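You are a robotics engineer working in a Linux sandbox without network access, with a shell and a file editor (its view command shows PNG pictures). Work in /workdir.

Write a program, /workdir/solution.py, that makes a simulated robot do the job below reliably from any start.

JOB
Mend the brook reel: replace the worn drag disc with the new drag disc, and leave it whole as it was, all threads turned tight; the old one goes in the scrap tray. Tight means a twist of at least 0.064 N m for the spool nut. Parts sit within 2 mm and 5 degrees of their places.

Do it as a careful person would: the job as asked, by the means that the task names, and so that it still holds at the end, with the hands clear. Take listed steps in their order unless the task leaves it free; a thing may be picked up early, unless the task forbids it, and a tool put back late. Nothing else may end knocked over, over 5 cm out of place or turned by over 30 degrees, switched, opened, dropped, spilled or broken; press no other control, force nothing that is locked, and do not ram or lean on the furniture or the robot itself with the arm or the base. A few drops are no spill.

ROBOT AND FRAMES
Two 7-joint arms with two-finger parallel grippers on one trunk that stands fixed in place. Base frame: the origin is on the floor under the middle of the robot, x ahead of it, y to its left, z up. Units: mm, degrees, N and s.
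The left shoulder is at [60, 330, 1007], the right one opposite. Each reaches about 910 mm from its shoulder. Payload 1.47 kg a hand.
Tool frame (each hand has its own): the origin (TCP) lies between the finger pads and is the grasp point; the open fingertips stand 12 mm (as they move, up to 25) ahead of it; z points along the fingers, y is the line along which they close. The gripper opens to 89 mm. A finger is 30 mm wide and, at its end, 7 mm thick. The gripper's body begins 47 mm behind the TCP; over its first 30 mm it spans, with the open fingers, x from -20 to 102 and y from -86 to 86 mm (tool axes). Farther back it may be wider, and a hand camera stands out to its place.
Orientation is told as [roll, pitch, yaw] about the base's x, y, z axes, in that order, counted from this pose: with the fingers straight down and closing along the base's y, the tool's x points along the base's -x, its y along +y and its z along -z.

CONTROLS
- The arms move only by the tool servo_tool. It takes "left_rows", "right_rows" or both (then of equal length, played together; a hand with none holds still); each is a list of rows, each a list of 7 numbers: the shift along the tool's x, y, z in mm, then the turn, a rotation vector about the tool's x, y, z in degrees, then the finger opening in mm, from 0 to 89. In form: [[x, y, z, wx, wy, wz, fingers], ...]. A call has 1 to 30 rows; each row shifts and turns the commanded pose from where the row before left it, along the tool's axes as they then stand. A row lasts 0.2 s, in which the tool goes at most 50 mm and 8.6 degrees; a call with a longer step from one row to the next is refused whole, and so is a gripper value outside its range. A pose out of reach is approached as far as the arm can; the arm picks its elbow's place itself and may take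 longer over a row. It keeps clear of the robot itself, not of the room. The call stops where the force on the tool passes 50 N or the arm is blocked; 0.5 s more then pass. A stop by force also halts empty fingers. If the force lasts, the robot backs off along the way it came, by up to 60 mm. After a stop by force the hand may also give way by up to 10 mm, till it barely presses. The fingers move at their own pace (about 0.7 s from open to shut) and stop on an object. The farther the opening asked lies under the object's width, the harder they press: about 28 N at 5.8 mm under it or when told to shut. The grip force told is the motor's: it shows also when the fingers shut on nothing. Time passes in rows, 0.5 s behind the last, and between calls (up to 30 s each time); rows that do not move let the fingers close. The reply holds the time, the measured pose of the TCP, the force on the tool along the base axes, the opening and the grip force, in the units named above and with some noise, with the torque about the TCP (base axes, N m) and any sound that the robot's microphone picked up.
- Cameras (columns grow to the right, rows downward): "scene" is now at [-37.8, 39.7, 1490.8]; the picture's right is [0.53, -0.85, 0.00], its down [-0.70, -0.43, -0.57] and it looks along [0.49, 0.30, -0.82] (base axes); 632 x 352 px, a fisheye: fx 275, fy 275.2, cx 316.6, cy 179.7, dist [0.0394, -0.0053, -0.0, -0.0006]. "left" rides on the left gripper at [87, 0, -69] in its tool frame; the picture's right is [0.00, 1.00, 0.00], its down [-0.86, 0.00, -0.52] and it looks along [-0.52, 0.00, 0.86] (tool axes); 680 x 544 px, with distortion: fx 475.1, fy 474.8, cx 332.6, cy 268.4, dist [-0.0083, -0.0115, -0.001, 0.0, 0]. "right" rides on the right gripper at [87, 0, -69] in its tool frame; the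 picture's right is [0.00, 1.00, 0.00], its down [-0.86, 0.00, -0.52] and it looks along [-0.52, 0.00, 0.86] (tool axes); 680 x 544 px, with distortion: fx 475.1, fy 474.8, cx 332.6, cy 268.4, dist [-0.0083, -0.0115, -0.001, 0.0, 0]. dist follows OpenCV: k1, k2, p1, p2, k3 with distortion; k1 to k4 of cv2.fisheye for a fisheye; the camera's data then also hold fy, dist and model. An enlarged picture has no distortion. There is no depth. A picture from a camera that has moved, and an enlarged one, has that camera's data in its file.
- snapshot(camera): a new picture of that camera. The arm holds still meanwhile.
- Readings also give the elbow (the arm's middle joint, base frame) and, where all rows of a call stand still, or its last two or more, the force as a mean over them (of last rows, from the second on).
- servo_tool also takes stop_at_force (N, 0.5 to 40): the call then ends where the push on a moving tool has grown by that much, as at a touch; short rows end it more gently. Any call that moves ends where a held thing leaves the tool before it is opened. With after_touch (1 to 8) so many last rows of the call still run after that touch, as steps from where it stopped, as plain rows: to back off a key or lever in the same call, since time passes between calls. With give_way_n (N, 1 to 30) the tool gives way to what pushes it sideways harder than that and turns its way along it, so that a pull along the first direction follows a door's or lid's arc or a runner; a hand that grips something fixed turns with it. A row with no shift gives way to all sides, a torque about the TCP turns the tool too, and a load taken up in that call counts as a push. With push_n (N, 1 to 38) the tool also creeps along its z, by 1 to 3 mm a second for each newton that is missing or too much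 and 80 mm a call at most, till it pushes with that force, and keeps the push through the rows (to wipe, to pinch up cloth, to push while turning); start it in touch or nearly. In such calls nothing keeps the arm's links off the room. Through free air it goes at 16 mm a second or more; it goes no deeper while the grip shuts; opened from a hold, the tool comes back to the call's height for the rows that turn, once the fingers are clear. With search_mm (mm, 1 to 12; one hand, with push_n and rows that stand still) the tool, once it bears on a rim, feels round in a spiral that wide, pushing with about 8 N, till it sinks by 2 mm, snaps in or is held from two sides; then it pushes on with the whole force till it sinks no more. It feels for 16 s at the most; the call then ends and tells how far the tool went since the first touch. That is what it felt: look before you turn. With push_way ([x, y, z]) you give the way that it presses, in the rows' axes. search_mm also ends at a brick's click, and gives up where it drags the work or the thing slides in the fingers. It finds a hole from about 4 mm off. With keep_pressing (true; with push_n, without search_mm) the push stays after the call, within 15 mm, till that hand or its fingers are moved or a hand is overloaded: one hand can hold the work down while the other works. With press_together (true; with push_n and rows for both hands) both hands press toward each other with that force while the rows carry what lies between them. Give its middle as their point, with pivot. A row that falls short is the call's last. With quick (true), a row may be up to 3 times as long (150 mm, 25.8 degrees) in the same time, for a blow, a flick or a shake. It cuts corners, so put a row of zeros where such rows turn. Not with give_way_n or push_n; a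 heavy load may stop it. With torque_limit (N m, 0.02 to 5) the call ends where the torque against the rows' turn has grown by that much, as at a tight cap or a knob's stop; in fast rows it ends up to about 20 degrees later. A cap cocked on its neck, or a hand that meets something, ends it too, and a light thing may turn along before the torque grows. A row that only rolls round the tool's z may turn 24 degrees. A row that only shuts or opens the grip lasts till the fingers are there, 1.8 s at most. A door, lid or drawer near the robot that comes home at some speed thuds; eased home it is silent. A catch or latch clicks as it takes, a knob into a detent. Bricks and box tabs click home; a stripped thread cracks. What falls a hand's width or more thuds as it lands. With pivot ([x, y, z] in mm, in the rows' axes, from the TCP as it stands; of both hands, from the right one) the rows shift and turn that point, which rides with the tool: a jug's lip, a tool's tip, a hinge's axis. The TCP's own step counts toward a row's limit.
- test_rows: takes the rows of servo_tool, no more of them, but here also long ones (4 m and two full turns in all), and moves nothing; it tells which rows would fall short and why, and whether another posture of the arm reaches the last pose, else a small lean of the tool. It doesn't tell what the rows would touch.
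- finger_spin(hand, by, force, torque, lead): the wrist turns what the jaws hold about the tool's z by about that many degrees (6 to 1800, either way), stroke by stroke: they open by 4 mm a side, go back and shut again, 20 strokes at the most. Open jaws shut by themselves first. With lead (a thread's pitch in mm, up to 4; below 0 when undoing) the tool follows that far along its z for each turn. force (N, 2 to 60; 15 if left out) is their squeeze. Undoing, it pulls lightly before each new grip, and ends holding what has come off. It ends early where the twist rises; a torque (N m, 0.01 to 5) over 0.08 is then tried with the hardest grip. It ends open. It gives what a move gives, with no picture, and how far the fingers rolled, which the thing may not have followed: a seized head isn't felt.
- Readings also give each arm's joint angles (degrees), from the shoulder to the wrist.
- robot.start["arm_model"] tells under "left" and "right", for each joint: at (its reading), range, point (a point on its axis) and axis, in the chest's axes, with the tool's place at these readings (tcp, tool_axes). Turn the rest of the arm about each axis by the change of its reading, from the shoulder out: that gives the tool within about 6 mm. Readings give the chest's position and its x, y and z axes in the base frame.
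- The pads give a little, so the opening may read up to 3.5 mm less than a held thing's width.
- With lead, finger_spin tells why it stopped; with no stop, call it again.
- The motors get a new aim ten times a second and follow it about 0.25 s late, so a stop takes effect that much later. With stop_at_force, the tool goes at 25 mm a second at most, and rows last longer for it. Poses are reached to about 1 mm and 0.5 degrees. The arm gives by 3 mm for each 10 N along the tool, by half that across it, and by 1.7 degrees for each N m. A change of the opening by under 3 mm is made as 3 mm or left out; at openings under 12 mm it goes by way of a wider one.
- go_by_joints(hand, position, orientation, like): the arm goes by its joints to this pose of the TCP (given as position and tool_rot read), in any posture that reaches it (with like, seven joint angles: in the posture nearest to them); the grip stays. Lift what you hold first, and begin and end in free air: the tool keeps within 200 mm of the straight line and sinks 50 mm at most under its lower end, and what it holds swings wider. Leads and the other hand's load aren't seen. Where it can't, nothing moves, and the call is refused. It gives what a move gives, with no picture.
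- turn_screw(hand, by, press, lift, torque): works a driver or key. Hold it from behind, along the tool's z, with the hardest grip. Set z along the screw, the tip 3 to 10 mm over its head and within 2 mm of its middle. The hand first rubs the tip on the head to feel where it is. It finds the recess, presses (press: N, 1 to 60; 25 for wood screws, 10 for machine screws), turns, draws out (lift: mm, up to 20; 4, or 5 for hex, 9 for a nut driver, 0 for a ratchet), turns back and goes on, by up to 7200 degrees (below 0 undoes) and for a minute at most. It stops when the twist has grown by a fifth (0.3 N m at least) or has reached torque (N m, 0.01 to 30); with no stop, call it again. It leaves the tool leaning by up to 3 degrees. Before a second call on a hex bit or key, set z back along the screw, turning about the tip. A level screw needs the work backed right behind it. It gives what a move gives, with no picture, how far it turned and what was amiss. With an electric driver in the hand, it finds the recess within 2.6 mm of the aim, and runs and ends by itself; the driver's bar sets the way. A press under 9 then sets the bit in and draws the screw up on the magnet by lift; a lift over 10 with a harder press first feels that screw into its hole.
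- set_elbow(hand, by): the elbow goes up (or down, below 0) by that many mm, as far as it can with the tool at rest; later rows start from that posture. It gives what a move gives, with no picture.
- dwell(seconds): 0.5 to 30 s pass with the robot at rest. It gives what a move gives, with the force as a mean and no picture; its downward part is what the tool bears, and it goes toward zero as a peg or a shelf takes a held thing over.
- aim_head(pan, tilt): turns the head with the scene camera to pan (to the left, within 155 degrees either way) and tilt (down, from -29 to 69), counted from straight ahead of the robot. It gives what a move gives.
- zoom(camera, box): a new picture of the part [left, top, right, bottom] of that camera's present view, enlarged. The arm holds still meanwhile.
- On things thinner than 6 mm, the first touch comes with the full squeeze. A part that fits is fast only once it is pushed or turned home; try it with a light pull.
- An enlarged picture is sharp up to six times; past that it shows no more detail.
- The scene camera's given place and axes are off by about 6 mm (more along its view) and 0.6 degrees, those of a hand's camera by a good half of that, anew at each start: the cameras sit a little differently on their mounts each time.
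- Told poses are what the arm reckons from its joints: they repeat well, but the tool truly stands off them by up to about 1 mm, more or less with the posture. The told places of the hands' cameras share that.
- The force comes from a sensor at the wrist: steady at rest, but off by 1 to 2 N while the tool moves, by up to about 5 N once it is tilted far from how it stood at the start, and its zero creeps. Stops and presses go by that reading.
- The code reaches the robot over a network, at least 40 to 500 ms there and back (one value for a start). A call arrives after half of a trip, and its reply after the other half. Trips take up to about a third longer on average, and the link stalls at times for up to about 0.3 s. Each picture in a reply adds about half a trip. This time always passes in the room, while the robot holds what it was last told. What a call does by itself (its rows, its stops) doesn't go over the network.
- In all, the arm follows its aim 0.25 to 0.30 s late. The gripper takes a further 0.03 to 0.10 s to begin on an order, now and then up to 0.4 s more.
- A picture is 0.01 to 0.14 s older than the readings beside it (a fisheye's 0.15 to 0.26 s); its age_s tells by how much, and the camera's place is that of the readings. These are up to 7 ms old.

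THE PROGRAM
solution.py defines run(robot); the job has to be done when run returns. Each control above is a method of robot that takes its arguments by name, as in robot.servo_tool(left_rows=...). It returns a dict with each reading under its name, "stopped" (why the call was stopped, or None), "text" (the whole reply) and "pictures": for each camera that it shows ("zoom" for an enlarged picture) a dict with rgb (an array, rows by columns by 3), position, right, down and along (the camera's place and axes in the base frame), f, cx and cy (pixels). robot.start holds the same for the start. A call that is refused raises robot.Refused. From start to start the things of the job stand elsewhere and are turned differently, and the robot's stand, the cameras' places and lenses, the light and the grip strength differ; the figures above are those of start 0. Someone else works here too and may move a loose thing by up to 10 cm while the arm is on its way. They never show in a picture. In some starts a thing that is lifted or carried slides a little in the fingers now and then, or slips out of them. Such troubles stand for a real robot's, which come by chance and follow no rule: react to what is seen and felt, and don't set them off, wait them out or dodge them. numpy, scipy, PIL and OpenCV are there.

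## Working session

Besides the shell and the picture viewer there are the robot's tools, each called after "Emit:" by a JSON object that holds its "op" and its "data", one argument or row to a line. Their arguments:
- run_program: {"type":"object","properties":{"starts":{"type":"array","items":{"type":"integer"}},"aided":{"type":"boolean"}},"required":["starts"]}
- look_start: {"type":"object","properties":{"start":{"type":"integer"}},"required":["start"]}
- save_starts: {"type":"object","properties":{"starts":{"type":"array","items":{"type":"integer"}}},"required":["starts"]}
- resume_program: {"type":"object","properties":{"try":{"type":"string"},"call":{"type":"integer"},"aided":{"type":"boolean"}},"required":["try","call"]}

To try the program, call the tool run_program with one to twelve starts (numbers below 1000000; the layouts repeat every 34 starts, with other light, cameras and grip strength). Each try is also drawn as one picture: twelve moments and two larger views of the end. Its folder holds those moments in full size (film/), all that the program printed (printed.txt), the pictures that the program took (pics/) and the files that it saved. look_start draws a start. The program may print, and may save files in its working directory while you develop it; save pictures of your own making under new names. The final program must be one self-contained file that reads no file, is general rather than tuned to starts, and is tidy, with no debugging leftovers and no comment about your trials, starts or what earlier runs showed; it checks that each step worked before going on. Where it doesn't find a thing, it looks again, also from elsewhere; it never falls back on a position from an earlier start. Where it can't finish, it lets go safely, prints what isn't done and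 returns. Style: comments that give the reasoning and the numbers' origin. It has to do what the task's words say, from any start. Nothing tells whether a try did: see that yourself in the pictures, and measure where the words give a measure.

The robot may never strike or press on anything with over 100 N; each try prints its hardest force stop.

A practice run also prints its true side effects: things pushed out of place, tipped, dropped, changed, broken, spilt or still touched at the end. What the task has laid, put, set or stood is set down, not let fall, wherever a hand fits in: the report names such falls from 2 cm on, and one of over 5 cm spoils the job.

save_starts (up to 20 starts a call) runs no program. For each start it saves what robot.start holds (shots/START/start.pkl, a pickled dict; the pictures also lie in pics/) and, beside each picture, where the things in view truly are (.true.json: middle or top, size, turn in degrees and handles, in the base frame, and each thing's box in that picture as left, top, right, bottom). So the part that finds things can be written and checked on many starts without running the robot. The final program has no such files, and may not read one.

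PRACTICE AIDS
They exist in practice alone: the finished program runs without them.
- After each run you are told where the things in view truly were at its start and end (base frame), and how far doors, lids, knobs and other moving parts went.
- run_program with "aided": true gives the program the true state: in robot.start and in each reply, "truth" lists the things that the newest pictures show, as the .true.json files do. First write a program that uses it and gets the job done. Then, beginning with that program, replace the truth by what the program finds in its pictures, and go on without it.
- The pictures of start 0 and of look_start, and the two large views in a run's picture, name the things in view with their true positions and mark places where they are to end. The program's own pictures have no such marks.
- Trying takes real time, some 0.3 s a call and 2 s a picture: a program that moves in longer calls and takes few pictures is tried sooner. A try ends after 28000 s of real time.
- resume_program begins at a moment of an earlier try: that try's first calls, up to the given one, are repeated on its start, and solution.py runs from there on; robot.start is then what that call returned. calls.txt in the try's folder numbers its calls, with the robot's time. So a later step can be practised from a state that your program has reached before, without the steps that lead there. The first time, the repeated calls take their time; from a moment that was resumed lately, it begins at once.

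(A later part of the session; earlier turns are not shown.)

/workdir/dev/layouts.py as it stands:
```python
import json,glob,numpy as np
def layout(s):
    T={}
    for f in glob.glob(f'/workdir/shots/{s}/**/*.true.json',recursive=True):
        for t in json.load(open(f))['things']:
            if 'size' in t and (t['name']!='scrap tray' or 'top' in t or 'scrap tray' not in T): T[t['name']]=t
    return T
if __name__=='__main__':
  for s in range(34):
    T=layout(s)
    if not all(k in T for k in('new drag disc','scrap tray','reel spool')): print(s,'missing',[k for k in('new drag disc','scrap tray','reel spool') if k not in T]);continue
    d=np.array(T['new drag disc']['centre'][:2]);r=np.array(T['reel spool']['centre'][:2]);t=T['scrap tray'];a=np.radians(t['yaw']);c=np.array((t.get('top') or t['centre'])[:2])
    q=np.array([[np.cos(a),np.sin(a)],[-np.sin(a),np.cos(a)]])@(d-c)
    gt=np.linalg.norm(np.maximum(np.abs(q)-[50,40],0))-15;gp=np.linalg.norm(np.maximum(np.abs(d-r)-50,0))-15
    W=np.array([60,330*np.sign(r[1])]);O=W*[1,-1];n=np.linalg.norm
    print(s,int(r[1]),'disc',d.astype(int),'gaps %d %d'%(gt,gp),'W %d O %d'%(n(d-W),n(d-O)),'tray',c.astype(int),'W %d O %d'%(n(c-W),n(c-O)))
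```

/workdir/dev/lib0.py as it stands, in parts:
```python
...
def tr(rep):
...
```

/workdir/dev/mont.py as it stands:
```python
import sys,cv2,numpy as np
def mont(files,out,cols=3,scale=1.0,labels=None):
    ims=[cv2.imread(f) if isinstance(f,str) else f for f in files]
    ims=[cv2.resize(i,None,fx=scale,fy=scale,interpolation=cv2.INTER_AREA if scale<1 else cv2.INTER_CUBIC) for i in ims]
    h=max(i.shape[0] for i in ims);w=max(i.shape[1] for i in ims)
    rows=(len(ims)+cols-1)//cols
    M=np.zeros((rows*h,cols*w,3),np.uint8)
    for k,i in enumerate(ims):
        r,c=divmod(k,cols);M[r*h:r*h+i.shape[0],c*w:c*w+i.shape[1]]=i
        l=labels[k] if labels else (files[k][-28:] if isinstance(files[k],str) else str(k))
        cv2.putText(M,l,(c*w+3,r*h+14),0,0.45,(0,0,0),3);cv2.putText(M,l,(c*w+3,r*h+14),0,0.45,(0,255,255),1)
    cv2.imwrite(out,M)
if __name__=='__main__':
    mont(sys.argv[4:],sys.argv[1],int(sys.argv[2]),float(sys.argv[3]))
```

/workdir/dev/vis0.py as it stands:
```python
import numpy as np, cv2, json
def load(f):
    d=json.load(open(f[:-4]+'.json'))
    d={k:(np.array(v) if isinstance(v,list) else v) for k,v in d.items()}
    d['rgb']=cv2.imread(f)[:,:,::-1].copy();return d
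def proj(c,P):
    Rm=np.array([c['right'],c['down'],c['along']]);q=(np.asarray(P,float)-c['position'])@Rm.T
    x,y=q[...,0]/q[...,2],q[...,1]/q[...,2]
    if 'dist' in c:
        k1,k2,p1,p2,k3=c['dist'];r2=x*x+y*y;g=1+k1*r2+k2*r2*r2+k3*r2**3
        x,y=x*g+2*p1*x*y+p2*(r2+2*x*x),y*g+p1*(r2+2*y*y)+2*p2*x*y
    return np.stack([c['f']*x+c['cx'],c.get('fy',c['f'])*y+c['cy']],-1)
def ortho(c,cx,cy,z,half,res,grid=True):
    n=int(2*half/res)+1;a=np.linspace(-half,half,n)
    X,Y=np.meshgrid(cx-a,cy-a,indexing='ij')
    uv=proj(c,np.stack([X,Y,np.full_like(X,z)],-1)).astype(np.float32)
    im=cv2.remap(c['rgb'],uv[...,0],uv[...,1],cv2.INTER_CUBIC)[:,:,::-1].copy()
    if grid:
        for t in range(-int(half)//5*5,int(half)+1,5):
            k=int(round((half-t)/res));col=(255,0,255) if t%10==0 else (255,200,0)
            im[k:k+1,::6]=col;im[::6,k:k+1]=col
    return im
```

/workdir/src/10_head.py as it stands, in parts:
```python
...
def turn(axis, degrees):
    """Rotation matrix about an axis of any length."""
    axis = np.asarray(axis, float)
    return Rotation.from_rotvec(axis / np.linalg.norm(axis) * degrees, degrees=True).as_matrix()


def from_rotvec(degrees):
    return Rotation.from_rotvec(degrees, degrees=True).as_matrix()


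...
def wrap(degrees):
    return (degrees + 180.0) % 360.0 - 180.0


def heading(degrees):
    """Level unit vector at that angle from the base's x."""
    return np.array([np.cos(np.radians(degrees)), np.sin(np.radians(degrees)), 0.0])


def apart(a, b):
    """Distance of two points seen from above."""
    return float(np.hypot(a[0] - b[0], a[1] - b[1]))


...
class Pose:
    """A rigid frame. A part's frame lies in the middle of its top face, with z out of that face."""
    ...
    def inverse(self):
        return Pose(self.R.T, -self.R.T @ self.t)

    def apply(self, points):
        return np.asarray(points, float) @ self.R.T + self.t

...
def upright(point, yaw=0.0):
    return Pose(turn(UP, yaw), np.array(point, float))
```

```bash
cd /workdir; cat > src/20_parts.py <<'E'


# Sizes are in mm. Widths are what the fingers read on the parts; circles and heights are measured
# in enlarged pictures of this make of reel. No position is given here: all are found by looking.
@dataclass(eq=False)
class Part:
    name: str
    width: float        # across the rim that the fingers take
    height: float       # from its foot to its top face
    seat: float         # height of its top face over the bench when it sits in the reel
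    tone: tuple         # weights of R, G and B that set its face off from what is around
    rings: np.ndarray   # circles on its face: x, y, radius, sign of the tone's step outward, wall
    shade: tuple = (0.0, np.inf)    # range of its face's brightness, as a share of the ground's
    depth: float = 0.0  # how far the fingertips go down its side
    spare: float = 0.0  # how much wider than it the fingers open


def dots(count, first, orbit, radius):
    """Dark dots printed round the spool's face; the knob stands in the place of dot 0."""
    return [(*(orbit * heading(k * 360 / count)[:2]), radius, 1, 0) for k in range(first, count)]


# A wall (+1 a rim, -1 a hole) has nearly its face's colour, so only edges that hide it are used.
# The nut is taken by its upper half, so that the fingertips pass over the spool's knob (top at 48).
NUT = Part("spool nut", 15.6, 18.0, 54.0, (1, -1, 0), np.array([(0, 0, 7.28, -1, 0)]), depth=9.5, spare=9.0)
# The spool is held by its 6 mm flange with 10 mm to spare, still 5 mm over the cradle's lugs.
SPOOL = Part("spool", 59.5, 25.0, 36.0, (1, 0, 0), np.array(dots(12, 1, 23.4, 3.12) + dots(10, 0, 14.45, 2.34)),
             depth=16.0, spare=12.0)
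# Between the frame's pillars the fingers have room to open 4 mm a side round a disc.
NEW = Part("new drag disc", 29.5, 8.0, 20.0, (1, 0, -0.5), np.array([(0, 0, 14.0, -1, 1), (0, 0, 3.2, 1, -1)]),
           shade=(0.55, np.inf), depth=6.7, spare=8.0)
WORN = Part("worn drag disc", 29.5, 8.0, 20.0, (0.4, 0.6, 0), np.array([(0, 0, 14.0, 1, 1)]),
            shade=(0.0, 0.62), depth=6.7, spare=8.0)
SPINDLE = Part("spindle", 4.0, 31.0, 43.0, (0.2, 0.3, 0.5), np.array([(0, 0, 1.0, -1, 0)]))   # its bright tip
KNOB_HEIGHT = 12.0      # over the spool's face
THREAD_TURNS = 6.0      # 4.2 mm of thread at the 0.7 mm pitch of an M4
TIGHT = 0.064           # N m, from the job
TRAY_SIZE, TRAY_HEIGHT, TRAY_WALL = (100.0, 80.0), 22.0, 4.0
E
cat > src/30_vision.py <<'E'


def camera_pose(picture):
    return Pose(np.array([picture[k] for k in ("right", "down", "along")], float).T,
                np.array(picture["position"], float))


def project(lens, camera, points):
    """Pixels of base-frame points, by OpenCV's lens model; points far off the axis get -1."""
    q = camera.inverse().apply(points)
    x, y = np.moveaxis(q[..., :2] / np.maximum(q[..., 2:], 1e-3), -1, 0)
    k1, k2, p1, p2, k3 = lens.get("dist", (0, 0, 0, 0, 0))
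    r2 = np.minimum(x * x + y * y, 2.0)
    gain = 1 + r2 * (k1 + r2 * (k2 + r2 * k3))
    u = lens["f"] * (x * gain + 2 * p1 * x * y + p2 * (r2 + 2 * x * x)) + lens["cx"]
    v = lens.get("fy", lens["f"]) * (y * gain + p1 * (r2 + 2 * y * y) + 2 * p2 * x * y) + lens["cy"]
    return np.where((r2 < 2.0)[..., None], np.stack([u, v], -1), -1).astype(np.float32)


class View:
    """One picture of a hand camera, with the camera's pose put right by its calibrated mount."""

    def __init__(self, picture, mount):
        self.picture = picture
        self.rgb = np.asarray(picture["rgb"], np.float32)
        self.told = camera_pose(picture)
        self.camera = self.told @ mount

    def grain(self, point):
        """Millimetres that one pixel covers at a point."""
        return float(np.linalg.norm(point - self.camera.t) / self.picture["f"])

    def sample(self, points, spacing=0.0):
        """Colours at a 2-D array of points, blurred to suit their spacing; NaN outside the picture."""
        blur = 0.5 * spacing / self.grain(points.reshape(-1, 3).mean(0))
        rgb = cv2.GaussianBlur(self.rgb, (0, 0), blur) if blur > 0.6 else self.rgb
        pixels = project(self.picture, self.camera, points)
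        return cv2.remap(rgb, pixels, None, cv2.INTER_LINEAR, borderValue=(np.nan,) * 3)

    def plan(self, plane, half, spacing):
        """The picture laid flat on a plane, where circles are round: its points and their colours."""
        steps = np.arange(-half, half + spacing / 2, spacing)
        x, y = np.meshgrid(steps, steps)
        points = plane.apply(np.stack([x, y, np.zeros_like(x)], -1))
        return points, self.sample(points, spacing)

    def colour(self, pose, radius):
        """Median colour along a circle round a pose."""
        circle = pose.apply([[radius * heading(angle) for angle in range(0, 360, 6)]])
        return np.median(np.nan_to_num(self.sample(circle)[0]), axis=0)


def ring_points(part, gap, eye):
    """Points about gap apart on those of the part's edges that are clean as seen from eye (part frame).

    Returns each point's circle and its outward direction.
    """
    counts = np.maximum(24, (2 * np.pi * part.rings[:, 2] / gap).astype(int))
    angles = np.concatenate([np.arange(n) * 2 * np.pi / n for n in counts])
    rings, outward = np.repeat(part.rings, counts, axis=0), np.stack([np.cos(angles), np.sin(angles)], -1)
    # A wall that is seen under less than 0.1 rad is too thin in the picture to shift the edge much.
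    wall_seen = rings[:, 4] * (outward @ eye[:2] - rings[:, 2]) > 0.1 * eye[2]
    return rings[~wall_seen], outward[~wall_seen]


def trace(view, part, pose, reach):
    """Find each circle's edge within reach of where the pose puts it.

    Returns the rays to the edge points (camera frame), their circles, and how many were sought.
    """
    rings, outward = ring_points(part, 0.8, pose.inverse().apply(view.camera.t))
    step = max(0.04, view.grain(pose.t) / 3)
    offsets = np.arange(-reach - 8 * step, reach + 8.5 * step, step)

    def at(offset):
        flat = rings[:, None, :2] + outward[:, None] * (rings[:, 2:3] + offset)[..., None]
        return pose.apply(np.concatenate([flat, np.zeros_like(flat[..., :1])], -1))

    tone = view.sample(at(offsets[None])) @ np.array(part.tone, np.float32)
    slope = np.nan_to_num(gaussian_filter1d(tone, 2.5, axis=1, order=1) * rings[:, 3:4])
    best = slope[:, 8:-8].argmax(1) + 8
    before, peak, after = (slope[np.arange(len(best)), best + k] for k in (-1, 0, 1))
    # A slope of 1 is a step of some 8 grey levels, which is above the grain of these cameras.
    found = (peak > 1.0) & (peak >= before) & (peak >= after)
    nudge = 0.5 * (after - before) / np.maximum(2 * peak - before - after, 1e-6)
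    edges = at((offsets[best] + step * np.clip(nudge, -0.5, 0.5))[:, None])[:, 0]
    return view.camera.inverse().apply(edges[found]), rings[found], len(rings)


def misfit(camera, pose, rays, rings):
    """How far (mm) each ray meets the part's face from its circle."""
    eye = pose.inverse() @ camera
    rays = rays @ eye.R.T
    hits = eye.t[:2] - rays[:, :2] * (eye.t[2] / rays[:, 2:])
    return np.linalg.norm(hits - rings[:, :2], axis=1) - rings[:, 2]


def fit(views, part, guess, free_height=False, free_tilt=False):
    """Fit the part's circles to the edges in the views. Returns its pose and the share of edge that fits."""
    free = np.array([True, True, free_height, free_tilt, free_tilt, part is SPOOL])
    slack = max(0.15, 0.5 * max(view.grain(guess.t) for view in views))
    reach = min(2.0, part.width / 8)
    pose = guess

    def moved(values):
        step = np.zeros(6)
        step[free] = values
        return pose @ Pose(from_rotvec(step[3:]), step[:3])

    def errors(values):
        trial = moved(values)
        return np.concatenate([misfit(v.camera, trial, rays, rings) for v, (rays, rings, _) in zip(views, edges)])

    for width in (reach, max(reach / 2, 3 * slack), 3 * slack):
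        if min(pose.inverse().apply(view.camera.t)[2] for view in views) < 10:
            return pose, 0.0            # the face is turned away from a camera
        edges = [trace(view, part, pose, width) for view in views]
        if sum(len(rays) for rays, _, _ in edges) < 12:
            return pose, 0.0
        result = least_squares(errors, np.zeros(free.sum()), loss="cauchy", f_scale=max(slack, width / 4),
                               max_nfev=30)
        pose = moved(result.x)
    return pose, float(np.sum(np.abs(result.fun) < 1.5 * slack) / sum(n for _, _, n in edges))


def spot(view, part, plane, half, count=3):
    """Likely poses of a part whose face lies in a plane, within half of that plane's origin.

    Each place is scored by how well the tone's gradient points across the part's circles there.
    """
    spacing = max(min(0.3, part.width / 30), view.grain(plane.t), half / 450)
    points, rgb = view.plan(plane, half + part.width / 2, spacing)
    tone = cv2.GaussianBlur(rgb @ np.array(part.tone, np.float32), (0, 0), 1.0)
    slope = np.nan_to_num(np.stack(np.gradient(tone)[::-1]))
    slope /= np.hypot(*slope) + 3.0          # faint edges count nearly as much as glaring ones
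    rings, outward = ring_points(part, spacing, plane.inverse().apply(view.camera.t))
    size = int(part.width / 2 / spacing) + 2

    def stencil(yaw):
        spin = turn(UP, yaw)[:2, :2]
        cells = np.rint((rings[:, :2] + outward * rings[:, 2:3]) @ spin.T / spacing).astype(int) + size
        kernels = np.zeros((2, 2 * size + 1, 2 * size + 1), np.float32)
        for kernel, weights in zip(kernels, (outward @ spin.T * rings[:, 3:4]).T):
            np.add.at(kernel, (cells[:, 1], cells[:, 0]), weights / len(rings))
        return kernels

    # The spool's outer dots repeat every 30 degrees; that places it, and its turn is settled after.
    yaws = range(0, 30, 4) if part is SPOOL else [0]
    score = np.max([sum(cv2.filter2D(s, -1, k) for s, k in zip(slope, stencil(yaw))) for yaw in yaws], axis=0)
    score[:size], score[-size:], score[:, :size], score[:, -size:] = -1, -1, -1, -1
    poses = []
    for _ in range(count):
        row, column = np.unravel_index(score.argmax(), score.shape)
        if score[row, column] < 0.1:
            break
        pose = Pose(plane.R, points[row, column])
        if part is SPOOL:
            patch = slope[:, row - size:row + size + 1, column - size:column + size + 1]
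            yaw = max(range(0, 360, 2), key=lambda angle: np.sum(patch * stencil(angle)))
            pose = pose @ upright((0, 0, 0), yaw)
        poses.append(pose)
        cv2.circle(score, (int(column), int(row)), size // 2, -1, -1)
    return poses


def has_shade(view, part, pose):
    """Tell the light cork disc from the dark worn one by their green, against the ground's."""
    face, ground = (view.colour(pose, share * part.width)[1] + 1 for share in (0.25, 0.75))
    return part.shade[0] <= face / ground <= part.shade[1]


def candidates(view, part, plane, half, count=3):
    """Poses near a plane at which a part fits the view at least roughly, the best first."""
    fits = [fit([view], part, pose, free_height=part is not SPINDLE) for pose in spot(view, part, plane, half, count)]
    fits = [(pose, share) for pose, share in fits if share > 0.35 and has_shade(view, part, pose)]
    return [pose for pose, _ in sorted(fits, key=lambda found: -found[1])]


def triangulate(views, poses):
    """The point nearest to the lines of sight from each view to its pose."""
    sights = [(pose.t - view.camera.t) / np.linalg.norm(pose.t - view.camera.t) for view, pose in zip(views, poses)]
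    across = [np.eye(3) - np.outer(sight, sight) for sight in sights]
    return np.linalg.solve(sum(across), sum(a @ view.camera.t for a, view in zip(across, views)))


def calibrate(sightings, guess, known=False):
    """The camera's true seat on its mount, from (view, pose) pairs of the spool in the reel.

    Turning the wrist between the views shows where the camera sits across the tool. Along the tool
    only a known height shows it, so the guess must have the spool's true height.
    Returns the mount (camera frame), the spool's pose and the median misfit in mm.
    """
    edges = [trace(view, SPOOL, pose, 0.5)[:2] for view, pose in sightings]
    # The mounts are told to sit within some 4 mm and 0.4 degrees; that holds what the views leave open.
    spread = np.array([4, 4, 4, 0.4, 0.4, 0.4, 50, 50, 50])

    def unpack(x):
        return Pose(from_rotvec(x[3:6]), x[:3]), guess if known else guess @ upright((x[6], x[7], 0), x[8])

    def errors(x):
        mount, pose = unpack(x)
        return np.concatenate([misfit(view.told @ mount, pose, *edge) for (view, _), edge in zip(sightings, edges)]
                              + [0.2 * x / spread])

    rough = least_squares(errors, np.zeros(9), loss="soft_l1")
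    result = least_squares(errors, rough.x, loss="cauchy", f_scale=0.2)
    return *unpack(result.x), float(np.median(np.abs(result.fun)))


def foot_direction(views, point):
    """Direction from the spindle to the reel's foot; point is the middle of the white cradle plate.

    The plate's edges give four directions, and the grey foot lies across one of them, 45 mm out.
    Of views from several sides the brightest counts, since the spool hides a part of the plate in each.
    """
    edges = 0j
    for view in views:
        points, rgb = view.plan(upright(point), 65, 0.5)
        down, across = np.nan_to_num(np.gradient(cv2.GaussianBlur(rgb.min(-1), (0, 0), 1.5)))
        slope = (across + 1j * down) * (np.linalg.norm(points - point, axis=-1) > 40)
        edges += np.sum(np.abs(slope) ** 2 * np.exp(4j * np.angle(slope)))

    def whiteness(angle):
        strip = upright(point, angle).apply([[(45, y, 0) for y in range(-30, 31, 2)]])
        return np.max([np.nan_to_num(view.sample(strip).min(-1)) for view in views], axis=0).mean()

    return min((wrap(np.degrees(np.angle(edges)) / 4 + 90 * k) for k in range(4)), key=whiteness)


def find_tray(view, point, half):
    """Pose of the floor of the orange tray (x along it), if it shows whole near a point on the bench."""
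    spacing = 1.5
    points, rgb = view.plan(upright(point + UP * TRAY_HEIGHT * 0.7), half, spacing)
    red, green, blue = np.moveaxis(np.nan_to_num(rgb), -1, 0)
    # Redder than the gold spool, yellower than the nut, and stronger in colour than wood or cork.
    orange = (red > 1.35 * green) & (green > 1.25 * blue) & (red > 2.9 * blue) & (red > 50)
    orange = cv2.morphologyEx(orange.astype(np.uint8), cv2.MORPH_OPEN, np.ones((2, 2), np.uint8))
    orange = cv2.morphologyEx(orange, cv2.MORPH_CLOSE, np.ones((5, 5), np.uint8))
    for outline in cv2.findContours(orange, cv2.RETR_EXTERNAL, cv2.CHAIN_APPROX_SIMPLE)[0]:
        centre, sides, angle = cv2.minAreaRect(outline)
        excess = np.sort(sides)[::-1] * spacing - TRAY_SIZE
        filled = cv2.contourArea(outline) > 0.6 * sides[0] * sides[1]
        # Seen aslant, its near wall adds to the outline.
        if filled and excess.min() > -9 and excess.max() < 18:
            middle = points[0, 0, :2] + spacing * np.array(centre)
            return upright((*middle, point[2] + TRAY_WALL), angle + (0 if sides[0] > sides[1] else 90))
    return None


def free_room(view, point, half):
    """Points of the bench round a point, and how far each is from anything that is not bare green mat."""
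    spacing = 2.0
    points, rgb = view.plan(upright(point), half, spacing)
    rgb = np.nan_to_num(rgb)
    hue = rgb / (rgb.sum(-1, keepdims=True) + 1)        # shadows leave this nearly alone
    green = (hue[..., 1] > hue[..., 0] + 0.05) & (hue[..., 1] > hue[..., 2] - 0.03)
    if not green.any():
        return points, np.zeros(green.shape)
    bare = np.linalg.norm(hue - np.median(hue[green], axis=0), axis=-1) < 0.06
    bare = cv2.medianBlur(np.pad(bare, 1).astype(np.uint8), 5)     # drops the mat's grid lines
    return points, spacing * cv2.distanceTransform(bare, cv2.DIST_L2, 5)[1:-1, 1:-1]
E
cat > dev/V.py <<'E'
import sys,glob,json,time,os
sys.path.insert(0,'/workdir/dev')
from vis0 import load
from mont import mont
for _f in sorted(glob.glob('/workdir/src/*.py')): exec(compile(open(_f).read(),_f,'exec'))
np.set_printoptions(precision=2,suppress=True,linewidth=200)
I=Pose(np.eye(3),np.zeros(3))
def bgr(v): return np.clip(v.rgb,0,255).astype(np.uint8)[:,:,::-1].copy()
def dotsat(v,P,im,col=(255,0,255)):
    for u in project(v.picture,v.camera,np.array(P)): cv2.circle(im,(int(u[0]*8),int(u[1]*8)),8,col,-1,cv2.LINE_AA,3)
    return im
def draw(v,part,pose,col=(255,0,255),im=None):
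    im=bgr(v) if im is None else im
    r,o=ring_points(part,1.0,pose.inverse().apply(v.camera.t));return dotsat(v,pose.apply(np.c_[r[:,:2]+o*r[:,2:3],0*r[:,0]]),im,col)
E
cat > dev/t2.py <<'E'
from V import *
M=Pose(from_rotvec([-0.02,0.07,0.15]),np.array([2.07,1.26,6.26]))
def per(v,part,p):
    rays,rings,n=trace(v,part,p,0.7);e=misfit(v.camera,p,rays,rings)
    return [(float(r),round(float(np.median(e[rings[:,2]==r])),2),int((rings[:,2]==r).sum())) for r in np.unique(rings[:,2])]
ims=[]
def t(f,part,z,half=120,c=(660,-55)):
    v=View(load('runs/'+f),M);g=spot(v,part,upright((*c,z)),half,1)
    if not g: print(f,'none');return
    p,q=fit([v],part,g[0]);p2,q2=fit([v],part,p,True,True);p3,q3=fit([v],part,p,True)
    print(f[-12:-9],part.name[:6],p.t,round(q,2),per(v,part,p),'h',p3.t-p.t,round(q3,2),'free',p2.t-p.t,round(p2.tilt,1),round(q2,2),'shade %.2f'%(v.colour(p,.25*part.width)[1]/v.colour(p,.75*part.width)[1]));ims.append(draw(v,part,p))
t('008_start0/pics/112_zoom.png',NUT,748);t('008_start0/pics/114_zoom.png',NUT,748);t('009_start0/pics/162_zoom.png',NUT,748);t('009_start0/pics/212_zoom.png',NUT,748)
t('008_start0/pics/136_zoom.png',WORN,750);t('008_start0/pics/139_zoom.png',WORN,750);t('009_start0/pics/162_zoom.png',WORN,738);t('009_start0/pics/153_zoom.png',WORN,750,3,(710,-55));t('008_start0/pics/142_zoom.png',WORN,750)
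t('009_start0/pics/167_zoom.png',NEW,738,60,(662,-185));t('009_start0/pics/173_zoom.png',NEW,738,60,(662,-185));t('009_start0/pics/182_zoom.png',NEW,750);t('009_start0/pics/185_zoom.png',NEW,750)
for f in('007_start0/pics/104_zoom.png','008_start0/pics/136_zoom.png','008_start0/pics/142_zoom.png','009_start0/pics/165_zoom.png','009_start0/pics/185_zoom.png','009_start0/pics/205_zoom.png'): t(f,SPINDLE,773,5,(710,-55))
E
python3 dev/t2.py
cat > dev/t4.py <<'E'
from V import *
from layouts import layout
import pickle
for s in range(34):
    S=pickle.load(open(f'shots/{s}/start.pkl','rb'));T=layout(s);out=[]
    d=np.array(T['new drag disc']['centre']);tr=T['scrap tray'];c=np.array(tr.get('top') or tr['centre']);r=np.array(T['reel spool']['centre'])
    for k,sg in(('left',1),('right',-1)):
        v=View(S['pictures'][k],I)
        def vis(P):
            u=project(v.picture,v.camera,P);return 'V' if 30<u[0]<650 and 30<u[1]<500 else '-'
        t=find_tray(v,np.array([660,200*sg,730.]),330)
        n=candidates(v,NEW,upright((660,200*sg,738)),300,4);sp=candidates(v,SPOOL,upright((660,200*sg,766)),300,2)
        out.append('%s tray%s %s disc%s %s spool%s %s'%(k[0],vis(c),None if t is None else (int(apart(t.t,c)),int((t.yaw-tr['yaw']+90)%180-90)),vis(d),[int(apart(p.t,d)) for p in n],vis(r),[int(apart(p.t,r)) for p in sp]))
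    print(s,' | '.join(out))
E
time python3 dev/t4.py
```

```text
112 spool  [620.87 -10.07 748.  ] 1.0 [(7.28, -0.08, 57)] h [ 0.97 -0.03 -0.95] 1.0 free [-0.81  0.02  0.14] 4.8 0.77 shade 0.28
114 spool  [621.   -9.9 748. ] 0.98 [(7.28, -0.04, 57)] h [ 0.38  0.   -0.68] 0.98 free [-0.27  0.    0.48] 1.5 0.96 shade 0.40
162 spool  [621.07  -9.92 748.  ] 1.0 [(7.28, -0.03, 57)] h [ 0.24 -0.15 -0.55] 1.0 free [ 0.08 -0.05 -0.18] 0.7 1.0 shade 0.51
212 spool  [621.    -9.98 748.  ] 0.86 [(7.28, -0.06, 49)] h [ 0.76 -0.   -0.71] 0.86 free [-0.53  0.05 -0.09] 5.0 0.7 shade 0.61
136 worn d [710.56 -55.71 750.  ] 0.62 [(14.0, 0.11, 62)] h [-2.29  0.04  3.29] 0.87 free [-2.47  0.04  3.31] 1.3 0.88 shade 0.39
139 worn d [728.34 -55.94 750.  ] 0.16 [(14.0, 0.19, 24)] h [-1.8   0.16  1.11] 0.28 free [-1.96  0.16  4.32] 14.0 0.36 shade 0.60
162 worn d [639.95  29.52 738.  ] 0.66 [(14.0, 0.13, 64)] h [-2.36  0.    3.74] 0.96 free [-2.38  0.    3.77] 0.1 0.96 shade 0.49
153 worn d [710.09 -55.01 750.  ] 0.58 [(14.0, 0.06, 51)] h [-2.01 -0.04  1.6 ] 0.77 free [-2.34 -0.1   1.7 ] 1.1 0.77 shade 1.07
142 worn d [710.5  -56.11 750.  ] 0.62 [(14.0, 0.12, 60)] h [-0.72  2.09  3.18] 0.88 free [-0.8   2.32  3.26] 1.4 0.91 shade 0.41
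167 new dr [ 662.54 -185.48  738.  ] 0.8 [(3.2, 0.04, 14), (14.0, 0.09, 64)] h [-2.13  0.04  3.45] 0.76 free [-1.8   0.02  3.28] 1.8 0.88 shade 1.16
173 new dr [ 662.43 -185.44  738.  ] 1.0 [(3.2, -0.04, 13), (14.0, -0.02, 64)] h [ 0.2  -0.   -0.17] 1.0 free [ 0.16 -0.02 -0.11] 0.2 1.0 shade 1.84
182 new dr [710.3  -55.74 750.  ] 0.7 [(3.2, -0.0, 1), (14.0, -0.04, 57)] h [ 0.61 -0.02 -0.5 ] 0.71 free [ 0.49 -0.02 -0.5 ] 0.5 0.7 shade 2.25
185 new dr [710.73 -55.83 750.  ] 0.74 [(3.2, 0.08, 10), (14.0, 0.07, 59)] h [-1.53  0.01  2.27] 0.75 free [-3.92  0.22  4.85] 4.7 0.78 shade 0.96
104 spindl [710.58 -55.22 773.  ] 1.0 [(1.0, 0.02, 24)] h [-1.57  0.03  2.66] 1.0 free [-1.87  0.03  3.18] 0.9 1.0 shade 1.06
136 spindl [710.3  -55.68 773.  ] 1.0 [(1.0, 0.02, 24)] h [-1.41  0.03  2.08] 1.0 free [-1.03  0.02  1.52] 1.1 1.0 shade 1.71
142 spindl [710.32 -55.97 773.  ] 1.0 [(1.0, 0.02, 24)] h [-0.49  1.41  2.23] 1.0 free [-0.56  1.62  2.55] 1.0 1.0 shade 1.18
165 spindl [710.   -55.33 773.  ] 1.0 [(1.0, 0.01, 24)] h [-1.08  0.04  1.6 ] 1.0 free [-0.5   0.02  0.74] 1.6 1.0 shade 1.56
185 spindl [710.66 -55.65 773.  ] 1.0 [(1.0, 0.02, 24)] h [-2.09  0.07  3.09] 1.0 free [-0.78  0.02  1.15] 2.8 1.0 shade 1.58
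205 spindl [710.54 -55.24 773.  ] 1.0 [(1.0, 0.01, 24)] h [-1.01  0.02  1.48] 1.0 free [-1.68  0.03  2.46] 1.4 1.0 shade 1.03
0 l trayV (7, 0) disc- [106, 381, 334] spoolV [211] | r tray- None discV [6, 158, 402, 89] spoolV [4]
1 l trayV (9, 1) disc- [268, 350] spoolV [4, 181] | r tray- None discV [13, 350, 111, 165] spoolV []
2 l trayV (2, 0) disc- [320, 236] spoolV [168, 8] | r tray- None discV [1, 330, 114, 272] spoolV []
3 l trayV (5, 0) disc- [453, 570, 313, 527] spoolV [194] | r tray- None discV [9, 306, 344] spoolV [9]
4 l trayV (3, 0) disc- [293, 193, 243] spoolV [5] | r tray- None discV [11, 81, 106, 200] spoolV [7]
5 l trayV (4, 0) disc- [529, 519] spool- [224] | r tray- None discV [2, 150, 197] spoolV []
6 l trayV (1, 0) disc- [588, 469] spoolV [3] | r tray- None discV [5, 145, 334, 110] spoolV []
7 l trayV (3, 0) discV [2, 160, 215] spoolV [206, 2] | r tray- None disc- [101, 134, 429, 193] spoolV [4]
8 l trayV (2, 0) discV [2, 228, 103] spoolV [] | r tray- None disc- [483, 506, 291, 510] spoolV []
9 l trayV (3, 0) disc- [399, 381] spoolV [6, 212] | r tray- None discV [5, 282, 214] spool- [1]
10 l trayV (3, -1) discV [3, 335, 265] spoolV [2] | r trayV (3, 0) disc- [254, 654, 172, 464] spoolV [5]
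11 l trayV (1, 0) disc- [622, 188, 209] spool- [6] | r tray- None discV [7, 442, 187, 259] spoolV [7]
12 l trayV (4, 0) discV [337, 114, 135] spoolV [6, 43] | r tray- None discV [7, 116, 205, 101] spoolV []
13 l trayV (3, 0) discV [6, 179] spoolV [145] | r trayV None discV [217, 698, 243] spoolV [3]
14 l trayV (8, 0) discV [6, 133, 304] spoolV [4] | r tray- None discV [423, 233] spoolV []
15 l trayV (3, 0) discV [229, 240, 245] spoolV [2, 185] | r trayV None discV [9, 171, 225] spoolV [10]
16 l trayV (1, 0) disc- [347, 236, 285] spoolV [4, 159] | r tray- None discV [2, 119, 293, 125] spoolV []
17 l trayV (0, 0) discV [462, 496, 557, 511] spoolV [] | r tray- None discV [3, 141, 194] spoolV [13]
18 l trayV (4, 0) discV [8, 396, 361] spoolV [4] | r tray- None discV [6, 249, 220, 209] spoolV []
19 l trayV (4, 0) disc- [623, 186] spoolV [2] | r tray- None discV [1, 315, 176] spoolV []
20 l trayV (3, 0) disc- [521, 541] spoolV [] | r trayV (1, -1) discV [6, 210, 145] spoolV [2]
21 l trayV (1, 0) disc- [528, 563] spool- [] | r trayV None discV [3, 179, 203] spoolV [2]
22 l trayV (1, 0) disc- [541, 186] spoolV [] | r tray- None discV [2, 142, 172] spoolV [1]
23 l trayV None disc- [352, 394, 366] spoolV [240, 4] | r trayV None discV [6, 334, 157, 359] spoolV [11]
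24 l trayV (6, 0) discV [5, 67] spoolV [12, 187] | r tray- None discV [484, 438, 130] spoolV []
25 l trayV (1, 0) disc- [460, 478] spoolV [] | r tray- None discV [4, 355] spoolV [4]
26 l trayV (4, 0) discV [1, 122, 213] spoolV [7, 166] | r trayV (5, 0) discV [606, 430, 609] spoolV []
27 l trayV (4, 0) disc- [150, 180, 110] spoolV [6, 39] | r trayV None discV [7, 418, 201] spoolV []
28 l trayV (6, 0) disc- [558, 204] spoolV [222] | r tray- None discV [1, 255, 171] spoolV [2]
29 l trayV (6, 0) disc- [225, 164, 557] spool- [3, 208] | r trayV None discV [12, 202, 273, 340] spoolV []
30 l trayV (3, 0) disc- [602, 316, 285] spoolV [207] | r tray- None discV [9, 235] spoolV [6]
31 l trayV (6, 0) disc- [373, 625, 348] spoolV [245, 4] | r tray- None discV [5, 173, 314, 131] spoolV []
32 l trayV (3, 0) discV [127, 64, 102, 530] spoolV [8, 168] | r tray- None discV [7, 261] spoolV [5]
33 l trayV None discV [10, 479, 436] spoolV [] | r tray- None discV [1, 288, 442] spoolV [1]
real	0m42.255s
user	0m40.681s
sys	0m2.057s
```

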